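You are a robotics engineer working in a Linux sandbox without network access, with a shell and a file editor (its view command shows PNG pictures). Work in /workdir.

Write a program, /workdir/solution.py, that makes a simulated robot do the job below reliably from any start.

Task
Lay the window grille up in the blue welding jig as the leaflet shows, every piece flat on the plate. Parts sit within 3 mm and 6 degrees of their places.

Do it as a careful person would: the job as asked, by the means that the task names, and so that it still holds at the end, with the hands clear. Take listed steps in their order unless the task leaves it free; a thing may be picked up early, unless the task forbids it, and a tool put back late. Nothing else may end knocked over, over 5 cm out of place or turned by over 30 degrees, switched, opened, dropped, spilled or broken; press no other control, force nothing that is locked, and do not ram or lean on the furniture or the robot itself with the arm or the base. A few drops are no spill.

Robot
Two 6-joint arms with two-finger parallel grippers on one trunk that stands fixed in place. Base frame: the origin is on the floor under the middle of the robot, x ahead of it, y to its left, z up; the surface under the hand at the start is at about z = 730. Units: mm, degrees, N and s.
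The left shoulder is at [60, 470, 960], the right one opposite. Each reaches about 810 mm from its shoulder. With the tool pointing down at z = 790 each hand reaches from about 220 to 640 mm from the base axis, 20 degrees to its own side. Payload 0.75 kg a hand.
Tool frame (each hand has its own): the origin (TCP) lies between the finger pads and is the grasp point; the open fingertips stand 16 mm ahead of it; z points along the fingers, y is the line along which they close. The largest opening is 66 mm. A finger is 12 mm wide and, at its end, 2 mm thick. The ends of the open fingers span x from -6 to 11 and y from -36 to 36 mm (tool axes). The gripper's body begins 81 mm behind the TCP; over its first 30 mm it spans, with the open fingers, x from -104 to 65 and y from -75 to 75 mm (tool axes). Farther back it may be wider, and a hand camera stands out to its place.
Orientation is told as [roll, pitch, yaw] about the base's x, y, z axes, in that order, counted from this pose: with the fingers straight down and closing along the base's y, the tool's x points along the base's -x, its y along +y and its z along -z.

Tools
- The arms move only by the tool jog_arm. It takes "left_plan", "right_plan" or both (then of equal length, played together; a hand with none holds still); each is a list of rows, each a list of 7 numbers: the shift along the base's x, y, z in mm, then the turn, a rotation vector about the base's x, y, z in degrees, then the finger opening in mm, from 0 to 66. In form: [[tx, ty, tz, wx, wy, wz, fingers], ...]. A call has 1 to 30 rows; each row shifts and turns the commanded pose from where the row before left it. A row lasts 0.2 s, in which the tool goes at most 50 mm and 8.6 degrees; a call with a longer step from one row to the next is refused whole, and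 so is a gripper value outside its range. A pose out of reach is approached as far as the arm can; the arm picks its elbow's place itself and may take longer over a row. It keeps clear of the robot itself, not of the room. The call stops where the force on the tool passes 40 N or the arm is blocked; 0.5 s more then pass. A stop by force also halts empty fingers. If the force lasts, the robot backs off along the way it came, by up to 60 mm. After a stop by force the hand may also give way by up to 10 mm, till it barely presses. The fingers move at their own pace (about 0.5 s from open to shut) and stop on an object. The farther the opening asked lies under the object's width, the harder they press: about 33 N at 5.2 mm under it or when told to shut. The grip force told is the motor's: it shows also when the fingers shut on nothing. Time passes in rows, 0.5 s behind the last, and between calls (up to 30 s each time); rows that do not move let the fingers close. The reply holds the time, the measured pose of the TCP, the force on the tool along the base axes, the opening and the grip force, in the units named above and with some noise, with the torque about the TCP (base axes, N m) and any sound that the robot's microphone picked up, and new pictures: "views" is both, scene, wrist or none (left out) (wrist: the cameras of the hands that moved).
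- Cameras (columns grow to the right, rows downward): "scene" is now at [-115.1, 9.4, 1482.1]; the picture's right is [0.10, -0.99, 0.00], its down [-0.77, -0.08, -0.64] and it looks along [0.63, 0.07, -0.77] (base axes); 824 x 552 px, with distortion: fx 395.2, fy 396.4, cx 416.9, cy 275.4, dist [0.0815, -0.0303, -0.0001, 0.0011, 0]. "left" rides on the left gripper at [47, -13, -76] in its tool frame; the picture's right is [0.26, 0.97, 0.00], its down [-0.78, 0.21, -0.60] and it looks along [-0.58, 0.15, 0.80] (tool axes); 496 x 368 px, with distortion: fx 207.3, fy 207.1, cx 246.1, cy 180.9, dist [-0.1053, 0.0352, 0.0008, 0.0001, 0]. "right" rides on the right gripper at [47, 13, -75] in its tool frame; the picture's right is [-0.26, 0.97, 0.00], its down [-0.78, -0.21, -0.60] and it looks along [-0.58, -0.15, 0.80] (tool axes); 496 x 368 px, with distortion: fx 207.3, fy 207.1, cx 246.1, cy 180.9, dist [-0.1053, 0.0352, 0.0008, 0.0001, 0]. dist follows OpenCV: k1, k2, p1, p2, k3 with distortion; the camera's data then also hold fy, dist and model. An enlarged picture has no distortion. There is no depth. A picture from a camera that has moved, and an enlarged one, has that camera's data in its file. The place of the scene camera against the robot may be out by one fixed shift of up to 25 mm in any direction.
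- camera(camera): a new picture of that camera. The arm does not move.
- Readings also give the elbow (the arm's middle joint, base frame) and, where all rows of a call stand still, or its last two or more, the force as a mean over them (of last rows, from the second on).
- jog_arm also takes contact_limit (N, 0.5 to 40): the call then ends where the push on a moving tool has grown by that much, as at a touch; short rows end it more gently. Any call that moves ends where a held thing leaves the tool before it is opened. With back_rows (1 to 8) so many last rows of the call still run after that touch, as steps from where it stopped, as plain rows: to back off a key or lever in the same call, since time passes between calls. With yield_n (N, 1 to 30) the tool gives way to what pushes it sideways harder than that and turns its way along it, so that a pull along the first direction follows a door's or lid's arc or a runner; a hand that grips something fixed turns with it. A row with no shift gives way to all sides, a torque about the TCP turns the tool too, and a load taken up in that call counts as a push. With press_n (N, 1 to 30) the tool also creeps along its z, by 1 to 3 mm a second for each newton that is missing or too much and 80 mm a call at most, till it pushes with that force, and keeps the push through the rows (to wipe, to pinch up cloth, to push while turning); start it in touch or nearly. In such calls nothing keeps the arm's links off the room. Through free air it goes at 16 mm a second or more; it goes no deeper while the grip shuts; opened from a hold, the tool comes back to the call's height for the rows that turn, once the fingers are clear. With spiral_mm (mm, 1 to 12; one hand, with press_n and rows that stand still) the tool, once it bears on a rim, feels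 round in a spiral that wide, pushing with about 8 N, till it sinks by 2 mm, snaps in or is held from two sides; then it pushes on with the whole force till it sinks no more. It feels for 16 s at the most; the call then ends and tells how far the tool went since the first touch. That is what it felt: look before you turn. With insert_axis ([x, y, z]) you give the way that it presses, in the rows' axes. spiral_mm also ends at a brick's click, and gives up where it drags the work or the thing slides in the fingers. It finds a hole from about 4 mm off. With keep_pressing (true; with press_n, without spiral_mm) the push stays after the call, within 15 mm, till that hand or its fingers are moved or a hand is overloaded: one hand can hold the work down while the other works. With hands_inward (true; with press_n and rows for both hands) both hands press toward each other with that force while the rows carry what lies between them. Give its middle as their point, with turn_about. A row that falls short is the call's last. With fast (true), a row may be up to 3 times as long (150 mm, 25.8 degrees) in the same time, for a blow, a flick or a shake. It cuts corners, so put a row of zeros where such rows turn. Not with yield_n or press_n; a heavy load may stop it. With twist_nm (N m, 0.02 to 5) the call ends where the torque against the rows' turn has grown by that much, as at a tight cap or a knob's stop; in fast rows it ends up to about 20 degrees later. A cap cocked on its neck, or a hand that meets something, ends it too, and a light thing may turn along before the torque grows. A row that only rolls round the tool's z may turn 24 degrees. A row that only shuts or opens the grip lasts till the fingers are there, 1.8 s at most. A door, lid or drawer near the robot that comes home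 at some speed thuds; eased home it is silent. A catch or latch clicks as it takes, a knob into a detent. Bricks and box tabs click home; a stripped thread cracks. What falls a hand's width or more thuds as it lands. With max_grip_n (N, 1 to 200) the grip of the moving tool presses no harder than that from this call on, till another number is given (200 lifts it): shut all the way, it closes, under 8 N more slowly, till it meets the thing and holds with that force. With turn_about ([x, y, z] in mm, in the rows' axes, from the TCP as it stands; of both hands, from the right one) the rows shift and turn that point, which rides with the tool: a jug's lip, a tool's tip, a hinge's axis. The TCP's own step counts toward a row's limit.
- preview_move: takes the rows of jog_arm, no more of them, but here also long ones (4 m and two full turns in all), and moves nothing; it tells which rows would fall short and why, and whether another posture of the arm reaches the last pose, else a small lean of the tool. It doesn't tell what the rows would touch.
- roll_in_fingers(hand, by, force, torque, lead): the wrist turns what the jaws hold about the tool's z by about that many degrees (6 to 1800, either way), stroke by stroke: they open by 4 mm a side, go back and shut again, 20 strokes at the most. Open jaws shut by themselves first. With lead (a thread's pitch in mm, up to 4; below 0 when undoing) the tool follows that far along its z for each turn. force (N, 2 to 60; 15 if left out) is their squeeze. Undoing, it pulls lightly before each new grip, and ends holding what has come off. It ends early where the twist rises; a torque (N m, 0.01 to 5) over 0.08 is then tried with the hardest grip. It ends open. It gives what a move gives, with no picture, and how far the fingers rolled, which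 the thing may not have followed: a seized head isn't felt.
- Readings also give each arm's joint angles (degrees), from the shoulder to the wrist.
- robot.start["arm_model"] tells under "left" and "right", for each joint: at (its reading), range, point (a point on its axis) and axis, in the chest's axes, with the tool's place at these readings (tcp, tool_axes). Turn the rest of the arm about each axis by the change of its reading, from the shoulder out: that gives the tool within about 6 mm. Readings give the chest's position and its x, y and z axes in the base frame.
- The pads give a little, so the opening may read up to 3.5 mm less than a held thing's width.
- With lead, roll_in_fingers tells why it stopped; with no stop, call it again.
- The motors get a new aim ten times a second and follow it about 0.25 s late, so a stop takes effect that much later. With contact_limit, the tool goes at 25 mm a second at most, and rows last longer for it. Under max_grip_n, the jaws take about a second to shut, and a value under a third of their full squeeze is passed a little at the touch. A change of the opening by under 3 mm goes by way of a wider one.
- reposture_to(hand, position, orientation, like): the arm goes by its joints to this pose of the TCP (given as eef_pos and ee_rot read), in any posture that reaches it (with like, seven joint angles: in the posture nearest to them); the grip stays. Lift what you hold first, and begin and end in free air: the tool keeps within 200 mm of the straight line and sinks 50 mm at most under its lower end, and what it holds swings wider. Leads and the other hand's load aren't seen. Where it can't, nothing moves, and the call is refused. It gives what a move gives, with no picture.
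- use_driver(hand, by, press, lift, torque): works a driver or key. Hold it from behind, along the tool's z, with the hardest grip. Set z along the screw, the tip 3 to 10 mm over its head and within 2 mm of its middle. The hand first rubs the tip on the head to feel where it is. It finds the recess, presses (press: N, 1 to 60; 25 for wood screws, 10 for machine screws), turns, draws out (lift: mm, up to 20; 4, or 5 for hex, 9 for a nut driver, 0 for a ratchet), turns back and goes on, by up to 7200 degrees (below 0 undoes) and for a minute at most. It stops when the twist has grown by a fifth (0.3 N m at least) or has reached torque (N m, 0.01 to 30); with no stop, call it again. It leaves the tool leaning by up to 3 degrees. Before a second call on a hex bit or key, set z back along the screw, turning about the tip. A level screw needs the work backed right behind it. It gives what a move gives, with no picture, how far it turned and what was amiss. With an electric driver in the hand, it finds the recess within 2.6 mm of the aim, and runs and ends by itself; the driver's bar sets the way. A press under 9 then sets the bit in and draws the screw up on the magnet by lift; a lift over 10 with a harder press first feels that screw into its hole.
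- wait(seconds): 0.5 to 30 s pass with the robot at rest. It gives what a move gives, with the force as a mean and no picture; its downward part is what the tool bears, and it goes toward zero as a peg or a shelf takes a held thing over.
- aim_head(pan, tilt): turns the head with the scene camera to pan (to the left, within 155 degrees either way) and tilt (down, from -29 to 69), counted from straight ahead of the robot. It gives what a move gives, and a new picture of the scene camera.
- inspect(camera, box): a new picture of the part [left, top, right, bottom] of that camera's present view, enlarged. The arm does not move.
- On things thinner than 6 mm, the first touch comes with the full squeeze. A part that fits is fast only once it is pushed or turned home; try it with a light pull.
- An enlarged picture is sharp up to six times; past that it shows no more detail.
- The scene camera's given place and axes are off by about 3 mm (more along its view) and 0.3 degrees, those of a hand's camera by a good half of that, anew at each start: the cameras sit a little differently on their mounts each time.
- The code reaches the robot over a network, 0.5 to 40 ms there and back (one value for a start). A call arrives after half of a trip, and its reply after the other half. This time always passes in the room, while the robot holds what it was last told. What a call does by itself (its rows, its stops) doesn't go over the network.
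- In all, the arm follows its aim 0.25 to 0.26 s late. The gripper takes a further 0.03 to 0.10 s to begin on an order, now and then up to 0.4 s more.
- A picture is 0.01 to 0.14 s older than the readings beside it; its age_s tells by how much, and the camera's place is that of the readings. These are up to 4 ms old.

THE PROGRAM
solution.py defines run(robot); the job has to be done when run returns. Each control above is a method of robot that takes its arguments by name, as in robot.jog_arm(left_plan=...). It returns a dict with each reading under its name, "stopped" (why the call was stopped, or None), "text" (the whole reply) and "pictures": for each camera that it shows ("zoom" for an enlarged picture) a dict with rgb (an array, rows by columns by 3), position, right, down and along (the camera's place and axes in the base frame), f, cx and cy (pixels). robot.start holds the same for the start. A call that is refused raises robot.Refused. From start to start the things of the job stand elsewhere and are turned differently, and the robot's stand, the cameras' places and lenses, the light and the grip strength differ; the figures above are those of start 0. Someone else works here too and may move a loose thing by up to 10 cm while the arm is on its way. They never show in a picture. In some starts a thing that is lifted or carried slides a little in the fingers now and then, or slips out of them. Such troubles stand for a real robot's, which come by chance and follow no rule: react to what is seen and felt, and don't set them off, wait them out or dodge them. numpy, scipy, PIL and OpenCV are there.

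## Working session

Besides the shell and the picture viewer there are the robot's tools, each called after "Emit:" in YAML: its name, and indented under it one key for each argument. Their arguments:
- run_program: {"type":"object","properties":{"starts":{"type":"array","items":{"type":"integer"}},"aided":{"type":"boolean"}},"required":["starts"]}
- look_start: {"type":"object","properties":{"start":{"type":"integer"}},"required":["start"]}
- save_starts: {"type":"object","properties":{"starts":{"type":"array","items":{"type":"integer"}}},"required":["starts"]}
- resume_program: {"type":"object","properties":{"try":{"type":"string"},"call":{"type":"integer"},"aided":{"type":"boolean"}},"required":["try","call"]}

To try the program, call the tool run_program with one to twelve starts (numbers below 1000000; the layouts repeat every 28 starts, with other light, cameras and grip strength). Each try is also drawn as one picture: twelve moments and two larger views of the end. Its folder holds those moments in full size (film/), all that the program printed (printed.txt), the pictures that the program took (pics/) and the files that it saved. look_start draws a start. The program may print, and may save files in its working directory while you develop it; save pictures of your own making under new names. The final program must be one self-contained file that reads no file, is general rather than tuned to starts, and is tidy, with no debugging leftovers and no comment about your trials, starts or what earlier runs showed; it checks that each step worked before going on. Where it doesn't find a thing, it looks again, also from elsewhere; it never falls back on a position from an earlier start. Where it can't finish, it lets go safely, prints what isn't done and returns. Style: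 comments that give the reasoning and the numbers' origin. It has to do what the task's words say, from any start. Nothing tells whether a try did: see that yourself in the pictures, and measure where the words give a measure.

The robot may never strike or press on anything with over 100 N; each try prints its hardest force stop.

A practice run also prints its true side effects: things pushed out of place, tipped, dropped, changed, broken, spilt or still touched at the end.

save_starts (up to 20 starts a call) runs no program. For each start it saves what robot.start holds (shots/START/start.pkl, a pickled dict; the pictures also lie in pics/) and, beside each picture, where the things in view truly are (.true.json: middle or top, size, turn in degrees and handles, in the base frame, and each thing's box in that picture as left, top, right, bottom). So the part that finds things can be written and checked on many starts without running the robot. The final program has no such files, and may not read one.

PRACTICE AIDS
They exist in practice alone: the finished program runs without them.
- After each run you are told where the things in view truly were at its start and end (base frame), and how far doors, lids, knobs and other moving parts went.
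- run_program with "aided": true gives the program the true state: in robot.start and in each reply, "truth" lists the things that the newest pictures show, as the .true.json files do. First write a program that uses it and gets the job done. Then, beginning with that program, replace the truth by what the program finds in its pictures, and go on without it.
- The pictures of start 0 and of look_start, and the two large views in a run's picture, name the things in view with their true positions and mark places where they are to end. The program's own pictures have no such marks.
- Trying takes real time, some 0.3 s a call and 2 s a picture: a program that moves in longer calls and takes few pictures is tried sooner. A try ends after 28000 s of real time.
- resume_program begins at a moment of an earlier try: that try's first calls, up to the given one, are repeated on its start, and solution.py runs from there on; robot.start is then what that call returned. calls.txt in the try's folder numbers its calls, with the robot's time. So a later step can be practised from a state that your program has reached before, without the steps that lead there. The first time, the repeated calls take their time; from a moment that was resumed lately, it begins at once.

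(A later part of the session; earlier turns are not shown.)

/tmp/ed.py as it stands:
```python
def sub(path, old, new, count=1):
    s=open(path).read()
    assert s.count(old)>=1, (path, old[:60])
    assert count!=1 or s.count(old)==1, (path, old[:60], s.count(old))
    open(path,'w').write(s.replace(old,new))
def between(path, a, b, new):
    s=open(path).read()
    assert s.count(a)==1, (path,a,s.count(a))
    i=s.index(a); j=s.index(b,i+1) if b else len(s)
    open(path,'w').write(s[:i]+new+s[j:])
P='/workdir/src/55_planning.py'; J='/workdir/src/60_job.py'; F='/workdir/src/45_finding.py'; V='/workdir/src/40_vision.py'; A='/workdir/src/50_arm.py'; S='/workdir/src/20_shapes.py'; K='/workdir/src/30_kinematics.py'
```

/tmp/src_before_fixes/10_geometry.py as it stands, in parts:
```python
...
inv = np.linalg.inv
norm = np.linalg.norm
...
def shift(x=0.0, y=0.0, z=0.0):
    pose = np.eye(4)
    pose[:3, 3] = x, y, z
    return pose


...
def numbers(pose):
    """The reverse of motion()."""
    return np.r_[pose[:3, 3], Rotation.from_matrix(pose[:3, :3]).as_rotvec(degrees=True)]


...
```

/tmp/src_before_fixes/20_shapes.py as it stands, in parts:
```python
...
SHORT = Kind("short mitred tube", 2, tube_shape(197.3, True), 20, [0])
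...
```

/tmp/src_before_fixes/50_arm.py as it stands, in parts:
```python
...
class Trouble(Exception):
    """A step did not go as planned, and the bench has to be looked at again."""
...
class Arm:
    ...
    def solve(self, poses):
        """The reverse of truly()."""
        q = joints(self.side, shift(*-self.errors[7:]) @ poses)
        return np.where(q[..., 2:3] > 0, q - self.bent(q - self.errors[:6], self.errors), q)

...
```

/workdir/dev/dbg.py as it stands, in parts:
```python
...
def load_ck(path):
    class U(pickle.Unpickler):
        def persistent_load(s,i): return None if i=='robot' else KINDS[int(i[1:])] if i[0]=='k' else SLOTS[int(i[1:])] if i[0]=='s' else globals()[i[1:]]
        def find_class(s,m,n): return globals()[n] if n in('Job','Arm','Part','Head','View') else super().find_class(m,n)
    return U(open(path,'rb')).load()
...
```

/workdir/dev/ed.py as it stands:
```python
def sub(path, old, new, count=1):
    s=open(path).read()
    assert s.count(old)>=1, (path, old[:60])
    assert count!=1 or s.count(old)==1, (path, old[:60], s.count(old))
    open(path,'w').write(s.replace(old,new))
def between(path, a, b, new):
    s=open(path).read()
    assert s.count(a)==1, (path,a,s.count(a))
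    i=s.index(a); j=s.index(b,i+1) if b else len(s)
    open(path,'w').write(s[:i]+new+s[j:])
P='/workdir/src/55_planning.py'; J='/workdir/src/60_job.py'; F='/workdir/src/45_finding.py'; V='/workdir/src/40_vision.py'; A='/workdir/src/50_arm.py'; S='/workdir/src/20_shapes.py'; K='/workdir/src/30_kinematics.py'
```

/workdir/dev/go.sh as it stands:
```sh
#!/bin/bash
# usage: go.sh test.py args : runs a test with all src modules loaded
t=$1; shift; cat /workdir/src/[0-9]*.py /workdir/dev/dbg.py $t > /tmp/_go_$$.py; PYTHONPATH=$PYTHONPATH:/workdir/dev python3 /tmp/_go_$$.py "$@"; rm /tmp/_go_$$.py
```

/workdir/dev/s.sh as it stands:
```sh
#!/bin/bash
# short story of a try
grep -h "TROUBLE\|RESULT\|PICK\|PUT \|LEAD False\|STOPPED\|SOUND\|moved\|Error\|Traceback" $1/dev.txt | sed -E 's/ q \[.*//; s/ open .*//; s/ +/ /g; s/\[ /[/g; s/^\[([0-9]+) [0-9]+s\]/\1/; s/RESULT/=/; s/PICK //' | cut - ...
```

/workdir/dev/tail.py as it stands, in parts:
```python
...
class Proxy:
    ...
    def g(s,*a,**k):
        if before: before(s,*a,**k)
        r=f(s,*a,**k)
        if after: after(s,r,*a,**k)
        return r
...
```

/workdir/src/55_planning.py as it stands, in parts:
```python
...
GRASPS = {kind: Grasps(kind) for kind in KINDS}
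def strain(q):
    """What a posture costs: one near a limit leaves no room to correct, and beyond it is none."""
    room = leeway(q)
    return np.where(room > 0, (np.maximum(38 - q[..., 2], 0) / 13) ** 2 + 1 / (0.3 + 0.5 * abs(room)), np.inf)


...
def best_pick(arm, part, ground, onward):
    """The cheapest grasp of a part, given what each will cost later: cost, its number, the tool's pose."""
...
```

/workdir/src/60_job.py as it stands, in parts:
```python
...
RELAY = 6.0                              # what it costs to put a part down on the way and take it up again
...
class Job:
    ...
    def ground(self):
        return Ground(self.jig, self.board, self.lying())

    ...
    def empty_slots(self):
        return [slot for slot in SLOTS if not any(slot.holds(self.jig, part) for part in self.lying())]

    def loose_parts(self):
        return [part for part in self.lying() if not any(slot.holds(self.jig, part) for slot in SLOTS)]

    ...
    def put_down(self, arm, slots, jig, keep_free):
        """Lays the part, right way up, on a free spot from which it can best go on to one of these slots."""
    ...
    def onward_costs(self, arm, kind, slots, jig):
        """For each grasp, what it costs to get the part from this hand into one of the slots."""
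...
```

```bash
cd /workdir; awk -F'[][ ]' '$2>=440 && $2<=477' runs/024_start60/dev.txt | sed -E 's/ +/ /g' | cut -c1-200; cat > dev/w4.py <<'EOF'
j=load_ck(sys.argv[1]); kind=SHORT
slots=[s for s in j.empty_slots() if s.kind is kind]; g=GRASPS[kind]
print(numbers(j.jig),[ (j.jig@s.place)[:3,3] for s in slots])
for arm in j.arms:
    o=j.onward_costs(arm,kind,slots,j.jig)
    lean=np.degrees(np.arctan2(g.poses[:,2,0],-g.poses[:,2,2]))
    ok=np.flatnonzero(o<RELAY)
    print(arm.side,len(ok),[(int(round(lean[i])),int(g.depths[i]),int(np.sign(g.poses[i,1,1])),round(o[i],1),round(g.costs[i],1)) for i in ok if g.openings[i]>30])
    for p in j.loose_parts():
        if p.kind is kind:
            c,n,t=best_pick(arm,p,j.ground(),o); print('  pick',c,n, None if n is None else (lean[n],o[n]))
EOF
dev/go.sh dev/w4.py runs/024_start60/ck450.pkl
```

```text
[440 748s] PUT SHORT(476,257,767 y-91 t0)
[443 758s] travel miss [ 1.3 -0.9 -0.4 0.0 -0.1 -0.2]
[450 758s] survey jig [428.6 -15.2 768.5 0.2 0.1 89.4] 14 BAR(736,197,767 y-90 t0) HOOP(463,-337,767 y-104 t0) HOOP(358,-355,763 y60 t17) OVAL(709,-436,767 y10 t0) SQUARE(364,-427,763 y-119 t22) HOOP(
[450 758s] slots [ 13 13 13 4 5 16 3 20 11 10 3]
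[450 758s] checkpoint
[450 758s] PICK left SHORT(477,259,767 y-91 t0) roll 0 lean 5 w20 open 35 tip [ 0.0 -0.0 -3.0] q [ -26.4 48.2 84.5 -2.6 45.2 -110.4]
[452 777s] travel miss [ 0.6 0.8 -0.4 0.1 0.3 0.0]
[454 777s] fit before grasp s [ 79] seen 490 d [-0.0 -0.8 0.4 -0.1 0.3 0.4] sd [ 0.1 0.8 0.7 0.5 0.5 0.1] #56
[455 778s] slide 1 miss [-0.0 -2.1 -0.0 0.2 0.0 -0.1] F [ 0.2 -0.6 2.8] w 35.5
[456 779s] slide 1 miss [-0.4 0.2 0.4 0.0 0.1 0.3] F [-4.0 3.4 2.6] w 35.5
[457 781s] slide 1 miss [ 3.5 -1.7 2.4 -0.3 -0.6 -0.0] F [-5.8 3.6 2.1] w 35.5
[458 782s] slide 1 miss [-1.8 0.7 -2.2 0.1 0.3 -0.1] F [-6.3 3.6 2.2] w 35.5
[459 783s] fingers 0 -> 19.4 grip 33.6
[461 785s] fit grasp s [ 81] seen 390 d [-0.1 -0.0 0.1 1.2 1.3 0.2] sd [ 0.1 1.5 0.6 0.6 0.5 0.1] #57
[461 785s] tip in part [ 0.7 0.1 -0.9] roll -1.4 lean 6.2
[461 785s] PUTTING left roll -1
[462 788s] travel miss [ 0.6 1.0 0.3 0.0 0.1 -0.2]
[463 788s] fit grasp s [ 79] seen 382 d [ 0.2 -0.1 0.8 0.6 -0.5 -0.2] sd [ 0.4 1.4 0.6 0.7 0.5 0.1] #58
[463 788s] tip in part [ 0.7 -0.1 -1.8] roll -1.0 lean 6.9
[464 790s] slide 1 miss [ 0.4 -1.3 -0.5 0.1 0.0 -0.0] F [ 1.0 -1.6 2.9] w 19.4
[465 791s] slide 1 miss [-1.6 -0.2 -1.3 0.0 0.1 -0.0] F [-4.3 2.8 2.9] w 19.4
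[466 792s] fingers 33.4 -> 33.5 grip 0.0
[467 794s] PUT SHORT(418,256,767 y-106 t0)
[470 803s] travel miss [ 0.5 -0.8 -1.5 -0.2 0.3 -0.1]
[477 803s] survey jig [428.6 -15.2 768.5 0.2 0.1 89.4] 14 BAR(736,197,767 y-90 t0) HOOP(463,-337,767 y-104 t0) HOOP(358,-355,763 y60 t17) OVAL(709,-436,767 y10 t0) SQUARE(364,-427,763 y-119 t22) HOOP(
[477 803s] slots [ 12 13 13 4 5 16 3 18 12 10 2]
[477 803s] checkpoint
[477 803s] PICK left SHORT(421,257,767 y-106 t0) roll 0 lean 5 w20 open 35 tip [ 0.0 0.0 -3.0] q [-36.0 44.2 92.7 10.4 44.8 66.0]
[428.57 -15.15 768.48   0.17   0.14  89.39] [array([ 427.43, -124.95,  778.45])]
left 0 []
  pick 6.060854163018423 2347 (np.float64(4.999999999999993), np.float64(6.0))
right 112 [(25, 13, 1, np.float64(2.6), np.float64(0.5)), (25, 8, 1, np.float64(2.6), np.float64(1.5)), (20, 13, 1, np.float64(2.6), np.float64(0.3)), (20, 8, 1, np.float64(2.6), np.float64(1.3)), (15, 13, 1, np.float64(2.6), np.float64(0.1)), (15, 8, 1, np.float64(0.1), np.float64(1.1)), (10, 13, 1, np.float64(0.1), np.float64(0.0)), (10, 8, 1, np.float64(0.1), np.float64(1.0)), (5, 13, 1, np.float64(0.1), np.float64(0.0)), (5, 8, 1, np.float64(0.1), np.float64(1.0)), (0, 13, 1, np.float64(0.1), np.float64(0.0)), (0, 8, 1, np.float64(0.1), np.float64(1.0)), (-5, 13, 1, np.float64(0.1), np.float64(0.1)), (-5, 8, 1, np.float64(0.1), np.float64(1.1)), (-10, 13, 1, np.float64(0.1), np.float64(0.3)), (-10, 8, 1, np.float64(0.1), np.float64(1.3)), (-15, 13, 1, np.float64(0.1), np.float64(0.5)), (-15, 8, 1, np.float64(0.1), np.float64(1.5)), (-20, 13, 1, np.float64(0.1), np.float64(0.8)), (-20, 8, 1, np.float64(0.1), np.float64(1.8)), (-25, 13, 1, np.float64(0.2), np.float64(1.1)), (-25, 8, 1, np.float64(0.1), np.float64(2.1)), (-30, 13, 1, np.float64(0.2), np.float64(1.6)), (-30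, 8, 1, np.float64(0.2), np.float64(2.6)), (-35, 13, 1, np.float64(1.3), np.float64(2.0)), (-35, 8, 1, np.float64(1.2), np.float64(3.0)), (25, 13, -1, np.float64(0.2), np.float64(0.5)), (25, 8, -1, np.float64(0.2), np.float64(1.5)), (20, 13, -1, np.float64(0.1), np.float64(0.3)), (20, 8, -1, np.float64(0.1), np.float64(1.3)), (15, 13, -1, np.float64(0.1), np.float64(0.1)), (15, 8, -1, np.float64(0.1), np.float64(1.1)), (10, 13, -1, np.float64(0.1), np.float64(0.0)), (10, 8, -1, np.float64(0.1), np.float64(1.0)), (5, 13, -1, np.float64(0.1), np.float64(0.0)), (5, 8, -1, np.float64(0.1), np.float64(1.0)), (0, 13, -1, np.float64(0.1), np.float64(0.0)), (0, 8, -1, np.float64(0.1), np.float64(1.0)), (-5, 13, -1, np.float64(0.1), np.float64(0.1)), (-5, 8, -1, np.float64(0.1), np.float64(1.1)), (-10, 13, -1, np.float64(0.1), np.float64(0.3)), (-10, 8, -1, np.float64(0.1), np.float64(1.3)), (-15, 13, -1, np.float64(0.1), np.float64(0.5)), (-15, 8, -1, np.float64(0.1), np.float64(1.5)), (-20, 13, -1, np.float64(0.1), np.float64(0.8)), (-20, 8, -1, np.float64(0.1), np.float64(1.8)), (-25, 13, -1, np.float64(0.1), np.float64(1.1)), (-25, 8, -1, np.float64(0.1), np.float64(2.1)), (-30, 13, -1, np.float64(0.1), np.float64(1.6)), (-30, 8, -1, np.float64(0.1), np.float64(2.6)), (-35, 13, -1, np.float64(0.1), np.float64(2.0)), (-35, 8, -1, np.float64(0.1), np.float64(3.0)), (-40, 13, -1, np.float64(2.6), np.float64(2.6)), (-40, 8, -1, np.float64(2.6), np.float64(3.6)), (-45, 13, -1, np.float64(2.6), np.float64(3.2)), (-45, 8, -1, np.float64(2.6), np.float64(4.2))]
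  pick inf None None
```

```bash
cd /workdir; PYTHONPATH=dev python3 - <<'EOF'
from ed import *
between(J,"        best = np.argsort(costs)[:min(np.isfinite(costs).sum(), 250)]","        arm.travel(shift(z=22) @ tools[best]",'''        good = np.flatnonzero(np.isfinite(costs))
        if len(good) == 0:
            raise Trouble("there is no room to put the %s down" % kind.name)
        # If no arm can go straight on from a spot, the one nearer the middle is the better.
        onward, grasps = 2 * RELAY + norm(spots[good, :2, 3] - (380, 0), axis=1) / 40, GRASPS[kind]
        for other in self.arms:
            later = self.onward_costs(other, kind, slots, jig)
            for i in np.flatnonzero(later < RELAY):
                picks = spots[good, None] @ (kind.spins[::3 if kind.is_round else 1] @ grasps.poses[i])
                onward = np.minimum(onward, strain(other.solve(picks)).min(1) + grasps.costs[i] + later[i])
        best = good[np.argmin(costs[good] + onward)]
''')
EOF
dev/s.sh runs/024_start61 120 | cut -c1-130 | head -48; cat > dev/w5.py <<'EOF'
class Stop(Exception): pass
for ck in sys.argv[1:]:
  for rep in range(3):
    j=load_ck(ck); kind=SHORT
    slots=[s for s in j.empty_slots() if s.kind is kind]; g=GRASPS[kind]
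    arm=j.arms[0]; p=[p for p in j.loose_parts() if p.kind is kind][0]
    c,n,t=best_pick(arm,p,j.ground(),RELAY); arm.part=p; arm.grasp=inv(p.pose)@t; arm.width=19.4
    def travel(goal,z): print('put at',numbers(goal@inv(arm.grasp))); raise Stop
    arm.travel=travel; t0=time.time()
    try: j.put_down(arm,slots,j.jig,())
    except Stop: print(time.time()-t0)
EOF
dev/go.sh dev/w5.py runs/024_start60/ck450.pkl
```

```text
39 left SHORT(346,128,752 y86 t90) roll 0 lean 5 w20
61 PUT SHORT(477,483,752 y-180 t0)
71 right OVAL(395,-89,764 y-130 t0) roll 0 lean 5 w52
87 PUT OVAL(521,-232,764 y-150 t0)
117 moved [427.7 10.9 765.7 0.1 0.1 90.2]
128 left LONG(474,313,764 y-90 t0) roll 0 lean 5 w20
138 TROUBLE the long mitred tube does not show in the hand
139 STOPPED jog_arm stopped in row 1 (left hand): the held thing left the tool; the commanded pose is now the measured o
139 TROUBLE the arm was stopped: stopped in row 1 (left hand): the held thing left the tool; the commanded pose is now t
143 TROUBLE the long mitred tube does not show in the hand
145 TROUBLE the long mitred tube does not show in the hand
153 left LONG(443,312,764 y-89 t90) roll 0 lean 5 w20
170 PUT LONG(484,530,752 y15 t0)
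179 left LONG(493,532,752 y14 t0) roll 0 lean 5 w20
209 = LONG ok [1.5 0.2 -1.1] [-0.1 -1.5 -2.1]
209 left LONG(745,266,764 y-93 t0) roll -30 lean 15 w20
218 STOPPED jog_arm stopped in row 8 (left hand): the held thing left the tool; the commanded pose is now the measured o
218 TROUBLE the arm was stopped: stopped in row 8 (left hand): the held thing left the tool; the commanded pose is now t
222 TROUBLE the long mitred tube does not show in the hand
224 TROUBLE the long mitred tube does not show in the hand
234 left LONG(750,265,764 y-93 t0) roll -35 lean 10 w20
237 TROUBLE the long mitred tube is not where it was
248 left LONG(704,195,764 y-92 t0) roll -25 lean 20 w20
264 STOPPED jog_arm stopped in row 15 (left hand): the held thing left the tool; the commanded pose is now the measured 
264 TROUBLE the arm was stopped: stopped in row 15 (left hand): the held thing left the tool; the commanded pose is now 
266 TROUBLE the long mitred tube does not show in the hand
274 left LONG(553,248,764 y100 t90) roll 0 lean 5 w20
293 PUT LONG(390,536,752 y165 t0)
302 left LONG(389,519,752 y164 t90) roll 0 lean 5 w20
319 PUT LONG(380,571,752 y180 t0)
328 left LONG(383,552,752 y178 t90) roll 0 lean 5 w20
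344 PUT LONG(407,516,752 y180 t0)
353 left LONG(409,514,752 y179 t0) roll 0 lean 25 w20
356 TROUBLE the long mitred tube is not under the hand
366 left LONG(409,514,752 y179 t1) roll 0 lean 25 w20
408 = LONG ok [1.9 0.2 -0.1] [-1.8 -0.2 -0.4]
408 left SHORT(579,312,764 y-90 t0) roll 0 lean 5 w20
443 = SHORT ok [0.2 0.1 -0.3] [0.1 0.1 -2.6]
443 left SHORT(485,464,752 y1 t90) roll 0 lean 5 w20
461 PUT SHORT(485,521,752 y-165 t0)
470 left SHORT(490,518,752 y-165 t0) roll 0 lean 5 w20
487 PUT SHORT(513,509,752 y-165 t0)
496 left SHORT(516,506,752 y-166 t0) roll 0 lean 5 w20
512 PUT SHORT(499,548,752 y-150 t0)
521 left SHORT(504,545,752 y-150 t0) roll 0 lean 5 w20
537 PUT SHORT(511,516,752 y-165 t0)
546 left SHORT(513,513,752 y-165 t0) roll 0 lean 5 w20
561 PUT SHORT(515,530,752 y-165 t0)
put at [379.44 -27.26 800.94   0.00   0.00 -90.61]
0.5041904449462891
put at [390.74 -35.03 800.94   0.00   0.00 -90.61]
0.5060563087463379
put at [378.02 -23.62 800.94   0.00   0.00 -90.61]
0.509443998336792
```

```bash
cd /workdir; awk -F'[][ ]' '($2>=209 && $2<=319)' runs/024_start61/dev.txt | grep -v "slots\|checkpoint\|survey" | sed -E 's/ +/ /g; s/\[ /[/g' | cut -c1-150
```

```text
[209 422s] jig: hand s0.55 seen 770 arm-world [-0.3 -2.4 -0.3 -0.1 -0.0 -0.1] jig [428.2 11.5 89.8]
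[209 422s] fit laid s [51 84] seen 1140 d [0.2 0.0 -0.1 -0.4 0.4 -0.3] sd [0.1 0.2 0.1 0.1 0.2 0.1] #21
[209 422s] fit laid s [76 88] seen 995 d [1.5 -0.1 -7.1 0.4 1.6 0.2] sd [0.1 0.2 0.1 0.1 0.5 0.1] #22
[209 422s] RESULT LONG ok [1.5 0.2 -1.1] [-0.1 -1.5 -2.1]
[209 422s] PICK left LONG(745,266,764 y-93 t0) roll -30 lean 15 w20 open 36 tip [0.0 1.6 2.3] q [-13.3 79.0 26.8 -16.5 41.3 -90.0]
[211 431s] travel miss [3.5 0.6 5.3 -0.1 -0.8 0.1]
[213 431s] fit before grasp s [77] seen 520 d [1.1 -0.2 -3.2 -1.2 0.2 -0.5] sd [0.2 1.0 0.6 0.5 0.4 0.2] #23
[214 432s] slide 1 miss [0.1 -0.5 -1.2 -0.3 0.0 -0.3] F [-3.2 0.7 3.9] w 36.5
[215 434s] slide 1 miss [-0.8 -0.3 -2.7 0.0 0.3 0.1] F [-11.2 1.8 4.1] w 36.5
[216 435s] slide 1 miss [-2.5 1.1 -7.2 0.7 0.8 -0.2] F [-9.0 1.9 6.8] w 36.5
[217 437s] fingers 0 -> 23.5 grip 23.1
[218 440s] STOPPED jog_arm stopped in row 8 (left hand): the held thing left the tool; the commanded pose is now the measured one
[218 440s] TROUBLE the arm was stopped: stopped in row 8 (left hand): the held thing left the tool; the commanded pose is now the measured one
[218 440s] fit last s [77] seen 520 d [1.1 -0.2 -3.2 -1.2 0.2 -0.5] sd [0.2 1.0 0.6 0.5 0.4 0.2] #24
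[220 440s] fit grasp s [73] seen 185 d [-3.2 0.0 -1.7 -3.6 -19.9 1.7] sd [0.4 2.0 1.3 1.8 0.9 0.6] #25
[220 440s] tip in part [1.0 3.1 -2.0] roll 20.1 lean 13.7
[220 440s] PUTTING left roll 20
[221 446s] travel miss [1.1 -2.4 -0.6 -0.0 0.2 -0.1]
[222 446s] TROUBLE the long mitred tube does not show in the hand
[222 446s] fit last s [15] seen 108 d [-2.4 3.5 4.8 -12.6 -23.5 5.9] sd [6.0 2.8 4.0 3.0 2.6 2.8] #26
[224 448s] TROUBLE the long mitred tube does not show in the hand
[224 448s] fit last s [16] seen 40 d [-14.0 6.3 -7.2 -56.6 -33.4 28.8] sd [2.8 1.8 3.0 3.7 2.3 4.4] #27
[227 458s] travel miss [0.6 -0.2 -1.2 -0.2 0.4 -0.1]
[234 458s] PICK left LONG(750,265,764 y-93 t0) roll -35 lean 10 w20 open 36 tip [-0.0 0.9 3.3] q [-15.4 76.4 33.2 -6.7 32.6 -98.2]
[236 481s] travel miss [3.0 1.5 1.5 0.1 -0.3 0.0]
[237 481s] TROUBLE the long mitred tube is not where it was
[237 481s] fit last s [31] seen 575 d [-3.1 -26.5 -0.1 -0.0 0.0 0.2] sd [1.1 0.5 0.9 0.3 0.3 0.4] #28
[241 492s] travel miss [0.1 -0.7 -0.1 -0.2 0.2 -0.3]
[248 492s] PICK left LONG(704,195,764 y-92 t0) roll -25 lean 20 w20 open 36 tip [0.0 2.1 1.2] q [-19.1 77.1 30.4 -19.9 42.9 -94.0]
[250 513s] travel miss [1.7 2.5 0.9 0.2 -0.0 0.0]
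[252 513s] fit before grasp s [82] seen 522 d [1.1 -0.1 -2.5 -0.7 0.5 -0.3] sd [0.1 1.0 0.7 0.6 0.4 0.1] #29
[253 514s] slide 1 miss [3.1 -2.5 5.4 -0.2 -0.6 -0.2] F [-7.7 2.4 3.6] w 36.1
[254 515s] slide 1 miss [-0.6 -0.6 -1.7 0.1 -0.1 -0.1] F [-16.8 6.1 2.0] w 36.1
[255 516s] slide 1 miss [-1.5 -0.0 -1.5 -0.1 0.5 0.0] F [2.2 -0.5 3.1] w 36.1
[256 516s] slide 1 miss [-0.1 1.2 -1.7 0.1 0.0 0.1] F [-10.5 4.5 1.7] w 36.1
[257 517s] slide 1 miss [0.8 -1.7 1.6 -0.1 -0.3 0.2] F [-0.6 0.0 2.2] w 36.1
[258 518s] slide 1 miss [-1.4 0.8 -2.2 -0.2 0.3 0.3] F [-8.2 3.1 4.2] w 36.0
[259 520s] slide 1 miss [-3.0 1.6 -6.6 0.7 0.7 -0.3] F [11.1 -3.9 7.8] w 35.8
[260 522s] fingers 0 -> 24.5 grip 23.3
[262 524s] fit grasp s [76] seen 382 d [1.9 0.0 -6.2 1.3 3.3 -0.6] sd [0.3 5.0 0.7 0.8 0.5 0.3] #30
[262 524s] tip in part [1.5 0.6 4.2] roll -3.4 lean 20.8
[262 524s] PUTTING left roll -3
[264 529s] STOPPED jog_arm stopped in row 15 (left hand): the held thing left the tool; the commanded pose is now the measured one
[264 529s] TROUBLE the arm was stopped: stopped in row 15 (left hand): the held thing left the tool; the commanded pose is now the measured one
[264 529s] fit last s [76] seen 382 d [1.9 0.0 -6.2 1.3 3.3 -0.6] sd [0.3 5.0 0.7 0.8 0.5 0.3] #31
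[266 530s] TROUBLE the long mitred tube does not show in the hand
[266 530s] fit last s [5] seen 180 d [8.2 4.8 3.8 32.4 -74.5 -13.8] sd [2.3 4.5 8.1 2.6 1.5 5.0] #32
[267 536s] travel miss [-0.2 0.2 -1.0 -0.1 0.4 -0.2]
[274 536s] PICK left LONG(553,248,764 y100 t90) roll 0 lean 5 w20 open 35 tip [-40.0 -0.0 2.0] q [-29.8 68.7 40.7 1.6 72.3 47.9]
[275 556s] travel miss [0.6 2.3 -0.6 0.0 0.1 0.2]
[277 556s] fit before grasp s [80] seen 475 d [0.1 0.0 -5.6 0.1 -2.1 0.1] sd [0.2 0.7 0.9 0.5 0.4 0.1] #33
[278 558s] slide 1 miss [-1.1 0.3 -1.9 0.2 0.2 0.3] F [15.1 -8.4 -2.3] w 35.0
[279 558s] slide 1 miss [1.0 -1.0 2.0 -0.1 -0.0 -0.3] F [-3.5 3.2 3.6] w 35.0
[280 559s] slide 1 miss [0.4 0.9 -0.3 -0.0 -0.1 -0.2] F [-12.8 7.5 1.1] w 35.0
[281 560s] slide 1 miss [0.2 -0.4 1.0 0.1 0.1 0.3] F [3.9 -2.7 2.0] w 35.0
[282 561s] slide 1 miss [0.7 -1.5 0.9 -0.3 -0.3 -0.2] F [-9.4 6.6 1.7] w 35.0
[283 563s] slide 1 miss [1.3 1.8 1.4 0.2 -0.1 0.0] F [-5.3 3.0 2.0] w 35.0
[284 564s] fingers 0 -> 19.4 grip 23.4
[286 566s] fit grasp s [89] seen 342 d [1.2 -2.5 0.3 -1.7 1.9 -0.4] sd [0.2 0.9 0.7 0.7 0.5 0.1] #34
[286 566s] tip in part [-38.9 0.7 0.5] roll -87.8 lean 14.4
[286 566s] PUTTING left roll -88
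[287 572s] travel miss [-1.3 -2.7 0.2 -0.5 0.2 -0.2]
[288 572s] fit grasp s [77] seen 338 d [0.7 2.0 2.2 1.0 1.1 -1.4] sd [0.9 0.5 0.5 0.5 0.5 0.4] #35
[288 572s] tip in part [-38.9 2.4 0.2] roll -88.5 lean 11.8
[289 573s] slide 1 miss [-1.6 0.4 1.3 -0.2 0.5 0.1] F [-6.4 -2.8 2.8] w 19.4
[290 574s] slide 1 miss [-0.6 -0.2 0.6 -0.1 0.1 0.2] F [-5.9 -4.3 2.9] w 19.4
[291 576s] fingers 27.4 -> 27.8 grip 0.1
[292 578s] slide 1 miss [0.8 5.2 -1.1 0.2 -0.2 0.7] F [-9.3 -7.2 6.6] w 26.8
[293 580s] PUT LONG(390,536,752 y165 t0)
[295 586s] travel miss [-0.4 0.4 -1.9 -0.3 0.5 0.2]
[302 586s] PICK left LONG(389,519,752 y164 t90) roll 0 lean 5 w20 open 35 tip [0.0 -0.0 2.0] q [7.7 35.8 110.9 1.0 36.8 20.2]
[303 603s] travel miss [-2.9 0.4 -0.7 0.2 0.3 0.0]
[305 603s] fit before grasp s [72] seen 520 d [-1.7 -0.8 -5.3 0.4 -1.1 -0.8] sd [0.8 0.2 0.8 0.5 0.5 0.1] #36
[306 605s] slide 1 miss [0.0 -0.6 1.8 -0.2 -0.7 0.0] F [2.9 0.7 2.0] w 35.1
[307 606s] slide 1 miss [-0.4 0.7 -0.6 -0.0 0.1 0.1] F [1.7 -0.3 4.0] w 35.1
[308 607s] slide 1 miss [0.5 -0.3 -0.4 0.2 -0.0 0.1] F [-5.9 -2.0 3.1] w 35.1
[309 609s] fingers 0 -> 19.7 grip 24.2
[311 611s] fit grasp s [76] seen 332 d [0.2 0.2 0.1 -0.5 -3.0 -0.9] sd [1.4 0.6 0.6 1.7 0.9 0.2] #37
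[311 611s] tip in part [-0.6 -2.3 -0.2] roll 89.0 lean -61.7
[311 611s] PUTTING left roll 89
[313 617s] travel miss [0.4 -1.2 2.4 -0.3 0.2 -0.0]
[314 617s] fit grasp s [74] seen 385 d [-0.1 0.5 0.5 0.5 2.7 -1.8] sd [1.5 0.4 0.5 0.5 0.5 0.4] #38
[314 617s] tip in part [0.6 -1.7 0.1] roll -89.1 lean -167.6
[315 618s] slide 1 miss [-1.5 -0.4 -0.2 -0.5 0.1 -0.1] F [-5.3 -2.9 3.4] w 19.7
[316 619s] slide 1 miss [-0.3 -0.1 -0.7 0.2 0.4 0.1] F [-5.7 -4.6 5.3] w 19.7
[317 620s] fingers 27.7 -> 27.7 grip 0.1
[318 622s] slide 1 miss [-0.9 -0.2 -0.4 -0.1 -0.2 0.3] F [-5.7 -5.9 3.5] w 27.7
[319 624s] PUT LONG(380,571,752 y180 t0)
```

```bash
cd /workdir; for s in 63 65 69; do grep -h -B2 -A1 "TROUBLE" runs/024_start$s/dev.txt | grep -v "slots\|checkpoint\|survey\|^--" | sed -E 's/ +/ /g; s/\[ /[/g' | cut -c1-140; echo; done; grep -A3 "TROUBLE the long mitred tube is not under" runs/024_start61/dev.txt | cut -c1-160
```

```text
[358 621s] PICK right SQUARE(401,-175,773 y89 t0) roll 0 lean 5 w38 open 53 tip [0.0 0.0 0.0] q [43.9 48.6 82.3 -6.4 52.9 -40.7]
[359 628s] travel miss [-0.1 -1.4 -1.7 -0.1 0.4 -0.2]
[360 628s] TROUBLE the brass square is not under the hand
[360 628s] fit last s [24] seen 427 d [-10.0 -3.5 1.1 0.2 5.2 1.8] sd [0.1 0.4 1.0 1.4 0.7 0.6] #53

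[156 319s] PICK left LONG(306,341,757 y-108 t90) roll 0 lean 5 w20 open 35 tip [0.0 -0.0 2.0] q [-24.2 29.7 123.7 -9.4 30.1 -88.5]
[158 333s] travel miss [-0.7 1.5 0.1 0.1 0.1 0.1]
[159 333s] TROUBLE the long mitred tube is not where it was
[159 333s] fit last s [16] seen 325 d [20.3 42.5 0.3 -0.0 -0.0 1.9] sd [0.7 1.4 1.0 0.3 0.3 0.3] #11
[342 583s] in hand: off [0.9 2.1 3.9 0.1 -0.4 0.3] top 5.6
[342 583s] LEAD False
[342 583s] TROUBLE the long mitred tube does not go into its place
[342 583s] fit last s [80 66] seen 900 d [-0.2 -0.1 0.2 0.1 -0.5 0.2] sd [0.1 0.1 0.2 0.1 0.4 0.1] #44
[787 1254s] LAY right OVAL [0.0 -39.7] side [-0.7 -0.7] q [53.2 66.0 41.5 -6.4 55.8 -122.7]
[788 1256s] STOPPED jog_arm stopped in row 7 (right hand): the held thing left the tool; the commanded pose is now the measured one
[788 1256s] TROUBLE the arm was stopped: stopped in row 7 (right hand): the held thing left the tool; the commanded pose is now the measured
[788 1256s] fit last s [76] seen 573 d [-0.3 0.3 -0.3 -0.9 0.2 -0.6] sd [0.1 0.1 0.2 0.5 0.4 0.3] #130
[790 1257s] TROUBLE the brass oval does not show in the hand
[790 1257s] fit last s [38] seen 394 d [8.0 -5.4 -17.5 10.5 -21.6 22.9] sd [0.3 0.2 0.7 0.7 1.0 0.8] #131

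[77 177s] fingers 0 -> 50.6 grip 32.8
[78 179s] STOPPED jog_arm stopped in row 7 (left hand): the held thing left the tool; the commanded pose is now the measured one
[78 179s] TROUBLE the arm was stopped: stopped in row 7 (left hand): the held thing left the tool; the commanded pose is now the measured on
[78 179s] fit last s [76] seen 467 d [3.1 3.2 -0.8 0.6 1.4 0.6] sd [0.1 0.1 0.3 0.5 0.5 2.4] #4
[80 180s] TROUBLE the round hoop does not show in the hand
[80 180s] fit last s [6] seen 145 d [-0.6 1.2 -5.0 -6.3 83.3 5.9] sd [1.1 1.6 5.0 23.8 2.5 3.8] #5
[237 407s] slide 1 miss [-9.9 1.8 -24.3 1.0 2.3 -0.5] F [-1.3 0.6 17.3] w 34.3
[238 410s] slide 1 miss [-10.9 2.3 -28.9 0.9 2.7 -0.2] F [-16.4 7.2 24.8] w 34.1
[238 410s] TROUBLE the fingers do not get down beside the long mitred tube
[238 410s] fit last s [73] seen 532 d [6.6 -0.0 0.3 0.7 -2.3 0.5] sd [0.1 1.0 0.7 0.6 0.4 0.1] #29
[351 590s] PICK left SHORT(346,333,768 y71 t15) roll 0 lean 10 w20 open 35 tip [0.0 0.0 -3.0] q [-41.1 30.9 123.9 50.2 24.1 25.5]
[352 598s] travel miss [-1.2 2.0 -1.4 0.3 0.1 0.3]
[353 598s] TROUBLE the short mitred tube is not where it was
[353 598s] fit last s [6] seen 108 d [10.8 5.6 3.0 -0.2 -0.0 0.9] sd [0.9 1.9 0.9 0.3 0.3 0.7] #51

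[356 691s] TROUBLE the long mitred tube is not under the hand
[356 691s]    fit last s [ 48] seen 540 d [ 0.0 -0.2 -2.3  2.1 -1.9 -0.7] sd [ 1.0  0.1  1.0  0.5  0.7  0.1] #42
[359 698s]    travel miss [-0.2  0.5 -1.2  0.2  0.4 -0.2]
[366 698s] survey jig [ 428.3   11.5  765.7    0.2    0.2   89.8] 14 SHORT(579,312,764 y-90 t0) BAR(641,357,764 y-70 t0) BAR(353,330,761 y30 t7) OVAL(641,-219,7
```

```bash
cd /workdir; n=$(grep "does not go into" runs/024_start65/dev.txt | sed -E 's/^\[([0-9]+).*/\1/'); awk -F'[][ ]' -v n=$n '($2>=n-75 && $2<=n)' runs/024_start65/dev.txt | grep "PICK\|LAY\|in hand\|LEAD\|tip in\|jig:" | sed -E 's/ +/ /g; s/\[ /[/g' | cut -c1-130 | head -50
```

```text
[269 498s] PICK left LONG(453,197,769 y0 t0) roll 0 lean -35 w20 open 35 tip [0.0 0.0 -3.0] q [-45.5 46.3 97.8 69.9 28.8 -108.0]
[279 529s] tip in part [-0.8 0.9 -4.6] roll -0.2 lean -31.1
[279 529s] LAY left LONG [0.0 -89.5] side [0.0 -1.0] q [-37.9 75.2 29.8 -26.6 60.6 59.5]
[284 540s] jig: hand s0.81 seen 125 arm-world [-3.2 -0.4 0.3 0.0 0.0 -0.0] jig [427.1 12.3 90.3]
[284 540s] tip in part [-1.3 0.1 -2.0] roll 0.1 lean -34.2
[284 540s] in hand: off [1.9 -1.0 30.8 0.7 -3.5 1.9] top 38.9
[294 548s] jig: hand s0.87 seen 280 arm-world [-2.5 -0.3 0.5 0.0 0.0 -0.0] jig [427.2 12.3 90.4]
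[294 548s] tip in part [-0.8 0.1 -2.6] roll -0.1 lean -32.5
[294 548s] in hand: off [0.4 1.2 4.3 -0.3 2.0 -0.0] top 9.4
[297 550s] jig: hand s0.85 seen 280 arm-world [-2.4 -0.3 0.5 -0.0 0.0 0.0] jig [427.3 12.2 90.3]
[297 550s] tip in part [-0.9 0.1 -2.6] roll -0.3 lean -31.9
[297 550s] in hand: off [-0.6 1.3 3.1 -0.5 2.7 -0.1] top 9.6
[300 552s] jig: hand s0.87 seen 275 arm-world [-2.3 -0.2 0.4 0.0 -0.0 0.0] jig [427.3 12.2 90.3]
[300 552s] tip in part [-0.8 0.1 -2.6] roll -0.3 lean -31.9
[300 552s] in hand: off [-0.8 1.2 3.1 -0.5 2.7 -0.1] top 9.6
[303 553s] jig: hand s0.85 seen 282 arm-world [-1.6 -0.3 0.4 -0.0 -0.0 0.0] jig [427.3 12.2 90.3]
[303 553s] tip in part [-0.8 0.1 -2.6] roll -0.2 lean -32.0
[303 553s] in hand: off [-1.0 1.3 3.0 -0.6 2.7 -0.2] top 9.6
[303 553s] LEAD False
[307 558s] jig: hand s0.86 seen 130 arm-world [-1.5 -0.4 0.3 -0.0 0.0 0.0] jig [427.2 12.2 90.3]
[307 558s] tip in part [-1.5 -0.1 -2.0] roll -0.4 lean -32.0
[307 558s] in hand: off [3.2 -0.1 32.4 0.1 -0.7 0.1] top 34.7
[314 564s] jig: hand s0.85 seen 300 arm-world [-1.4 -0.1 0.4 0.0 -0.0 0.0] jig [427.3 12.2 90.3]
[314 564s] tip in part [-0.8 0.1 -2.9] roll -0.5 lean -32.0
[314 564s] in hand: off [0.2 0.6 7.1 -0.4 0.6 -0.1] top 9.4
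[317 566s] jig: hand s0.87 seen 275 arm-world [-1.5 -0.1 0.3 0.0 -0.0 0.0] jig [427.3 12.2 90.3]
[317 566s] tip in part [-0.9 0.2 -3.0] roll -0.8 lean -30.2
[317 566s] in hand: off [-1.4 1.2 3.5 -0.6 2.6 0.1] top 9.9
[320 567s] jig: hand s0.87 seen 275 arm-world [-1.4 -0.1 0.3 -0.0 -0.0 -0.0] jig [427.4 12.1 90.3]
[320 567s] tip in part [-0.9 0.2 -3.0] roll -1.0 lean -30.2
[320 567s] in hand: off [-1.7 1.2 3.5 -0.7 2.5 0.1] top 9.9
[323 569s] jig: hand s0.87 seen 268 arm-world [-1.3 -0.3 0.3 -0.0 -0.0 0.0] jig [427.3 12.2 90.3]
[323 569s] tip in part [-0.9 0.1 -2.9] roll -0.8 lean -31.0
[323 569s] in hand: off [-2.4 1.3 2.1 -0.7 2.1 -0.1] top 7.6
[323 569s] LEAD False
[327 574s] jig: hand s0.77 seen 122 arm-world [-1.3 -0.5 0.1 -0.0 0.0 0.0] jig [427.3 12.2 90.3]
[327 574s] tip in part [-1.2 -0.4 -1.8] roll -1.0 lean -32.0
[327 574s] in hand: off [4.1 0.8 31.4 0.0 -1.4 -0.4] top 35.4
[333 579s] jig: hand s0.86 seen 280 arm-world [-0.7 -0.4 0.3 -0.0 0.0 0.0] jig [427.3 12.2 90.3]
[333 579s] tip in part [-0.7 -0.1 -2.8] roll -0.8 lean -32.3
[333 579s] in hand: off [1.3 2.1 3.8 0.5 -0.2 0.2] top 5.2
[336 580s] jig: hand s0.85 seen 272 arm-world [-0.7 -0.2 0.3 -0.0 -0.0 0.0] jig [427.3 12.2 90.3]
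[336 580s] tip in part [-0.7 -0.0 -3.0] roll -0.8 lean -32.4
[336 580s] in hand: off [1.2 2.0 3.8 0.5 -0.2 0.2] top 5.2
[339 582s] jig: hand s0.84 seen 268 arm-world [-0.7 -0.1 0.2 -0.0 -0.0 -0.0] jig [427.3 12.2 90.3]
[339 582s] tip in part [-0.7 0.0 -3.0] roll -0.8 lean -32.5
[339 582s] in hand: off [1.2 2.0 3.8 0.5 -0.3 0.2] top 5.3
[342 583s] jig: hand s0.86 seen 265 arm-world [-0.6 -0.2 0.2 -0.0 -0.0 0.0] jig [427.3 12.2 90.3]
[342 583s] tip in part [-0.8 0.2 -3.1] roll -1.2 lean -32.6
[342 583s] in hand: off [0.9 2.1 3.9 0.1 -0.4 0.3] top 5.6
```

```bash
cd /workdir; awk -F'[][ ]' '($2>=284 && $2<=342)' runs/024_start65/dev.txt | grep "slide\|in hand" | sed -E 's/ +/ /g; s/\[ /[/g; s/^\[([0-9]+) [0-9]+s\]/\1/; s/ w 1.*//' | cut -c1-130; awk -F'[][ ]' '($2>=342 && $2<=460)' runs/024_start65/dev.txt | grep "PICK\|PUT \|LAY\|RESULT\|LEAD" | sed -E 's/ +/ /g; s/\[ /[/g' | cut -c1-130 | head; awk '$1>=328 && $1<=341' runs/024_start65/lag.txt | cut -c1-150
```

```text
284 in hand: off [1.9 -1.0 30.8 0.7 -3.5 1.9] top 38.9
285 slide 1 miss [-1.8 -0.6 1.8 -0.2 0.0 0.1] F [16.0 -13.8 -6.6]
286 slide 1 miss [-1.0 -1.3 1.0 -0.0 0.1 0.2] F [16.9 -12.1 -7.0]
287 slide 1 miss [0.9 -0.8 1.2 -0.2 -0.3 0.1] F [-0.4 2.7 -6.1]
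288 slide 1 miss [0.9 -0.4 0.9 -0.1 -0.2 0.0] F [3.7 -2.3 -5.8]
289 slide 1 miss [-1.9 1.3 -1.9 0.4 0.4 -0.4] F [7.7 -5.3 -5.9]
290 slide 1 miss [2.4 -0.2 1.6 -0.1 -0.6 0.2] F [-6.8 4.7 1.6]
291 slide 1 miss [-0.9 0.8 -1.4 0.2 0.5 -0.0] F [0.3 0.0 1.5]
292 slide 2 miss [-1.3 1.3 -3.7 0.2 0.1 -0.1] F [-12.0 8.0 3.7]
294 in hand: off [0.4 1.2 4.3 -0.3 2.0 -0.0] top 9.4
295 slide 1 miss [-0.7 2.1 -3.1 0.0 0.1 0.2] F [-16.8 13.2 6.5]
297 in hand: off [-0.6 1.3 3.1 -0.5 2.7 -0.1] top 9.6
298 slide 1 miss [-0.9 2.3 -2.9 -0.0 0.1 0.1] F [-10.6 8.5 6.9]
300 in hand: off [-0.8 1.2 3.1 -0.5 2.7 -0.1] top 9.6
301 slide 1 miss [0.2 3.5 0.4 0.0 0.1 0.2] F [-16.2 11.3 6.7]
303 in hand: off [-1.0 1.3 3.0 -0.6 2.7 -0.2] top 9.6
307 in hand: off [3.2 -0.1 32.4 0.1 -0.7 0.1] top 34.7
308 slide 1 miss [-2.2 1.3 -0.4 -0.1 0.2 -0.0] F [-7.7 5.8 1.3]
309 slide 1 miss [2.2 0.3 2.0 -0.0 -0.7 0.2] F [1.3 -1.3 2.1]
310 slide 1 miss [0.6 -0.0 1.7 -0.1 -0.3 -0.1] F [1.4 -1.0 2.0]
311 slide 1 miss [1.1 -1.5 2.2 -0.5 -0.2 0.1] F [-6.8 4.0 1.4]
312 slide 2 miss [-1.6 2.0 -6.2 0.5 0.3 0.0] F [-12.9 10.2 3.5]
314 in hand: off [0.2 0.6 7.1 -0.4 0.6 -0.1] top 9.4
315 slide 1 miss [-1.0 3.2 -3.2 0.2 -0.1 0.3] F [-15.8 12.1 6.0]
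317 in hand: off [-1.4 1.2 3.5 -0.6 2.6 0.1] top 9.9
318 slide 1 miss [-1.0 3.4 -3.2 -0.0 0.0 -0.1] F [-14.2 10.1 7.2]
320 in hand: off [-1.7 1.2 3.5 -0.7 2.5 0.1] top 9.9
321 slide 1 miss [0.4 5.2 1.4 0.2 0.2 0.6] F [-4.1 0.9 2.4]
323 in hand: off [-2.4 1.3 2.1 -0.7 2.1 -0.1] top 7.6
327 in hand: off [4.1 0.8 31.4 0.0 -1.4 -0.4] top 35.4
328 slide 1 miss [-0.3 0.1 3.3 -0.3 -0.0 -0.1] F [2.0 -2.8 0.8]
329 slide 1 miss [-0.4 0.9 -0.9 0.0 0.1 0.1] F [1.2 -2.6 1.5]
330 slide 1 miss [-0.3 0.5 -1.2 -0.0 0.2 0.1] F [1.5 -1.1 2.0]
331 slide 2 miss [-0.5 0.4 -2.7 0.2 -0.2 -0.2] F [-13.7 10.0 4.8]
333 in hand: off [1.3 2.1 3.8 0.5 -0.2 0.2] top 5.2
334 slide 1 miss [-1.7 -0.1 0.3 -0.0 0.0 0.0] F [-6.6 6.6 2.8]
336 in hand: off [1.2 2.0 3.8 0.5 -0.2 0.2] top 5.2
337 slide 1 miss [-1.7 0.1 0.3 -0.1 0.0 -0.0] F [-6.2 6.6 3.3]
339 in hand: off [1.2 2.0 3.8 0.5 -0.3 0.2] top 5.3
340 slide 1 miss [-1.8 0.5 0.2 0.0 0.0 0.1] F [-13.8 11.9 2.1]
342 in hand: off [0.9 2.1 3.9 0.1 -0.4 0.3] top 5.6
[342 583s] LEAD False
[349 598s] PUT LONG(604,603,757 y-15 t0)
[358 604s] PICK left LONG(606,605,757 y-15 t0) roll 0 lean -35 w20 open 35 tip [0.0 0.0 -3.0] q [19.5 56.5 78.8 -51.6 27.1 77.9]
[368 631s] LAY left LONG [0.0 -89.5] side [0.0 -1.0] q [-36.7 74.9 31.3 -32.9 60.8 65.7]
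[384 647s] LEAD True
[390 658s] RESULT LONG ok [0.3 0.1 -0.2] [0.2 -0.1 -0.4]
[390 658s] PICK left SHORT(570,364,770 y-90 t0) roll 0 lean 5 w20 open 35 tip [0.0 -0.0 -3.0] q [-10.3 60.0 59.9 -4.0 62.4 -99.4]
[404 677s] LAY left SHORT [109.8 0.0] side [1.0 0.0] q [-45.9 51.6 68.3 7.0 60.7 129.3]
[422 702s] LEAD True
[429 716s] RESULT SHORT ok [0.2 0.1 -0.2] [0.0 0.2 -0.3]
328 slide left 1 -37.7 74.2 29.19 -27.65 63.32 60.68 0.27 -0.7 -0.88 -0.58 0.23 0.24 0.24 0.94 0.42 -0.15 -0.15 0.2 2.0 -2.8 0.8
329 slide left 1 -37.67 74.57 29.42 -28.2 62.66 61.49 0.32 -0.64 -0.61 -0.53 0.03 0.15 0.28 0.94 0.42 -0.15 -0.15 0.2 1.2 -2.6 1.5
330 slide left 1 -37.68 74.78 29.91 -28.32 61.95 61.84 0.36 -0.49 -0.76 -0.64 0.17 0.14 0.28 0.94 0.42 -0.15 -0.15 0.2 1.5 -1.1 2.0
331 slide left 1 -37.57 76.23 29.73 -29.04 61.01 62.39 0.26 -0.4 -1.0 -0.45 -0.14 0.46 0.26 0.94 -0.02 -0.15 -0.15 0.2 -13.7 10.0 4.8
334 slide left 1 -37.56 76.27 29.67 -29.03 61.03 62.39 -0.36 -0.5 -1.43 -0.19 0.24 -0.17 -0.28 0.93 -0.42 0.15 0.15 -0.2 -6.6 6.6 2.8
337 slide left 1 -37.56 76.28 29.67 -29.04 61.02 62.39 -0.4 -0.38 -1.68 -0.16 0.33 -0.28 -0.28 0.93 -0.42 0.15 0.15 -0.2 -6.2 6.6 3.3
340 slide left 1 -37.55 76.38 29.5 -29.14 61.09 62.52 -0.46 -0.35 -1.78 -0.0 0.34 -0.53 -0.28 0.93 -0.42 0.15 0.15 -0.2 -13.8 11.9 2.1
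```

```bash
cd /workdir; awk -F'[][ ]' '($2>=222 && $2<=279)' runs/024_start69/dev.txt | grep -v "slots\|checkpoint" | sed -E 's/ +/ /g; s/\[ /[/g; s/^\[([0-9]+) [0-9]+s\]/\1/' | cut -c1-420 | head -34; grep -A3 "^\[35[1-3] " runs/024_start69/dev.txt | head -0; awk -F'[][ ]' '($2>=353 && $2<=375)' runs/024_start69/dev.txt | grep "CLOSER\|closer\|PICK" | cut -c1-150
```

```text
226 travel miss [0.4 0.5 -1.3 0.1 0.4 0.0]
227 jig: hand s0.49 seen 418 arm-world [0.3 1.4 -0.2 0.1 -0.1 0.2] jig [406.7 -11.6 0.4]
227 fit laid s [60 76] seen 1140 d [-2.3 -0.1 -0.3 -0.2 -0.0 -0.0] sd [0.3 0.0 0.2 0.2 0.1 0.0] #26
227 fit laid s [67 69] seen 838 d [-1.2 -0.1 -7.4 -1.9 -0.5 -0.1] sd [0.3 0.2 0.3 1.3 0.2 0.0] #27
227 RESULT LONG ok [2.3 0.0 -0.2] [-2.3 -0.1 -0.3]
227 PICK left LONG(667,271,770 y-90 t0) roll -15 lean 15 w20 open 35 tip [0.0 2.7 -2.2] q [-15.8 73.3 36.1 -10.9 52.4 -96.1]
229 travel miss [0.9 1.6 0.0 0.3 -0.1 0.0]
231 fit before grasp s [73] seen 532 d [6.6 -0.0 0.3 0.7 -2.3 0.5] sd [0.1 1.0 0.7 0.6 0.4 0.1] #28
232 slide 1 miss [2.0 0.2 3.6 -0.2 -0.2 0.0] F [5.3 -0.9 2.0] w 34.3
233 slide 1 miss [-0.9 0.5 -1.9 0.2 0.1 0.1] F [-9.1 2.2 1.7] w 34.3
234 slide 1 miss [-1.0 -0.6 -1.1 -0.1 0.3 0.1] F [1.2 -0.1 2.0] w 34.3
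235 slide 1 miss [4.7 -0.4 4.9 -0.2 -1.1 0.2] F [-16.0 4.5 2.0] w 34.3
236 slide 1 miss [-3.1 -0.3 -2.2 -0.3 0.2 -0.4] F [-17.5 5.2 2.5] w 34.3
237 slide 1 miss [-9.9 1.8 -24.3 1.0 2.3 -0.5] F [-1.3 0.6 17.3] w 34.3
238 slide 1 miss [-10.9 2.3 -28.9 0.9 2.7 -0.2] F [-16.4 7.2 24.8] w 34.1
238 TROUBLE the fingers do not get down beside the long mitred tube
238 fit last s [73] seen 532 d [6.6 -0.0 0.3 0.7 -2.3 0.5] sd [0.1 1.0 0.7 0.6 0.4 0.1] #29
242 travel miss [0.3 -0.2 -1.3 -0.1 0.0 0.1]
249 survey jig [406.7 -11.6 772.0 0.0 0.1 0.4] 14 SHORT(563,270,771 y-90 t0) BAR(509,269,770 y-90 t0) BAR(615,270,770 y90 t0) SHORT(346,333,768 y71 t15) HOOP(374,-210,770 y0 t0) OVAL(699,-271,770 y96 t0) HOOP(506,-408,770 y136 t0) HOOP(638,-467,767 y167 t23) SQUARE(499,-235,770 y4 t0) SQUARE(353,-335,769 y-32 t26) OVAL(439,-286,770 y5 t1) HOOP(389,213,770 y155 t0) LONG(674,268,770 y-90 t0) empty 13
249 PICK left LONG(674,268,770 y-90 t0) roll -15 lean 20 w20 open 34 tip [0.0 2.6 -1.8] q [-14.2 75.1 33.6 -17.2 53.0 -91.3]
251 travel miss [0.8 0.3 -0.4 0.2 -0.2 -0.2]
253 fit before grasp s [77] seen 522 d [6.1 0.0 1.6 1.6 -1.8 0.7] sd [0.1 1.0 0.7 0.6 0.4 0.1] #30
254 slide 1 miss [0.9 1.6 1.7 -0.1 -0.1 0.2] F [-17.6 6.3 2.9] w 34.4
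255 slide 1 miss [2.1 0.3 5.6 -0.3 -0.7 0.2] F [-15.3 3.8 2.5] w 34.4
256 slide 1 miss [-1.3 -0.0 0.1 -0.0 -0.1 0.0] F [-11.3 2.8 2.3] w 34.4
257 slide 1 miss [-0.3 -0.2 -0.0 -0.1 -0.5 -0.2] F [-16.2 4.2 2.0] w 34.4
258 slide 1 miss [-1.9 0.5 -3.9 0.3 0.4 -0.1] F [2.7 0.5 4.3] w 34.4
259 slide 1 miss [-3.0 0.9 -8.6 0.2 0.7 -0.0] F [-14.1 4.0 8.9] w 34.3
260 fingers 0 -> 19.7 grip 32.7
262 fit grasp s [78] seen 375 d [-0.7 0.1 0.5 -1.0 2.2 -1.2] sd [0.1 2.0 0.6 0.8 0.5 0.2] #31
262 tip in part [1.0 0.7 -3.3] roll -2.2 lean 18.7
262 PUTTING left roll -2
264 travel miss [1.5 0.7 1.1 0.2 -0.3 0.0]
265 fit grasp s [84] seen 370 d [-0.2 0.3 1.3 0.3 -3.0 0.0] sd [1.5 0.1 0.5 0.4 0.7 0.1] #32
[363 606s] CLOSER LONG(407,78,782 y0 t0)
[370 638s]    fit closer s [ 69  76] seen 1228 d [ 1.8  0.1  0.1 -0.1 -0.3  0.0] sd [ 0.2  0.1  0.1  0.2  0.1  0.0] #52
[370 638s] RESULT closer LONG ok [ 1.8  0.0  0.6]
[370 638s] PICK left SHORT(291,373,758 y86 t0) roll 0 lean -40 w20 open 35 tip [ 0.0  0.0 -3.0] q [ -48.1   43.0  113.9   35.3   57.1 -158.4]
```

```bash
cd /workdir; python3 -c "
import cv2,numpy as np
a=cv2.imread('runs/024_start69/f029.jpg'); b=cv2.imread('runs/024_start69/f051.jpg'); c=cv2.imread('runs/024_start61/f042.jpg')
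r=lambda i: cv2.resize(i,(int(i.shape[1]*400/i.shape[0]),400),interpolation=cv2.INTER_AREA)
cv2.imwrite('/tmp/x.jpg',np.hstack([r(a),r(b),r(c)]))"
```

```text
(no output)
```

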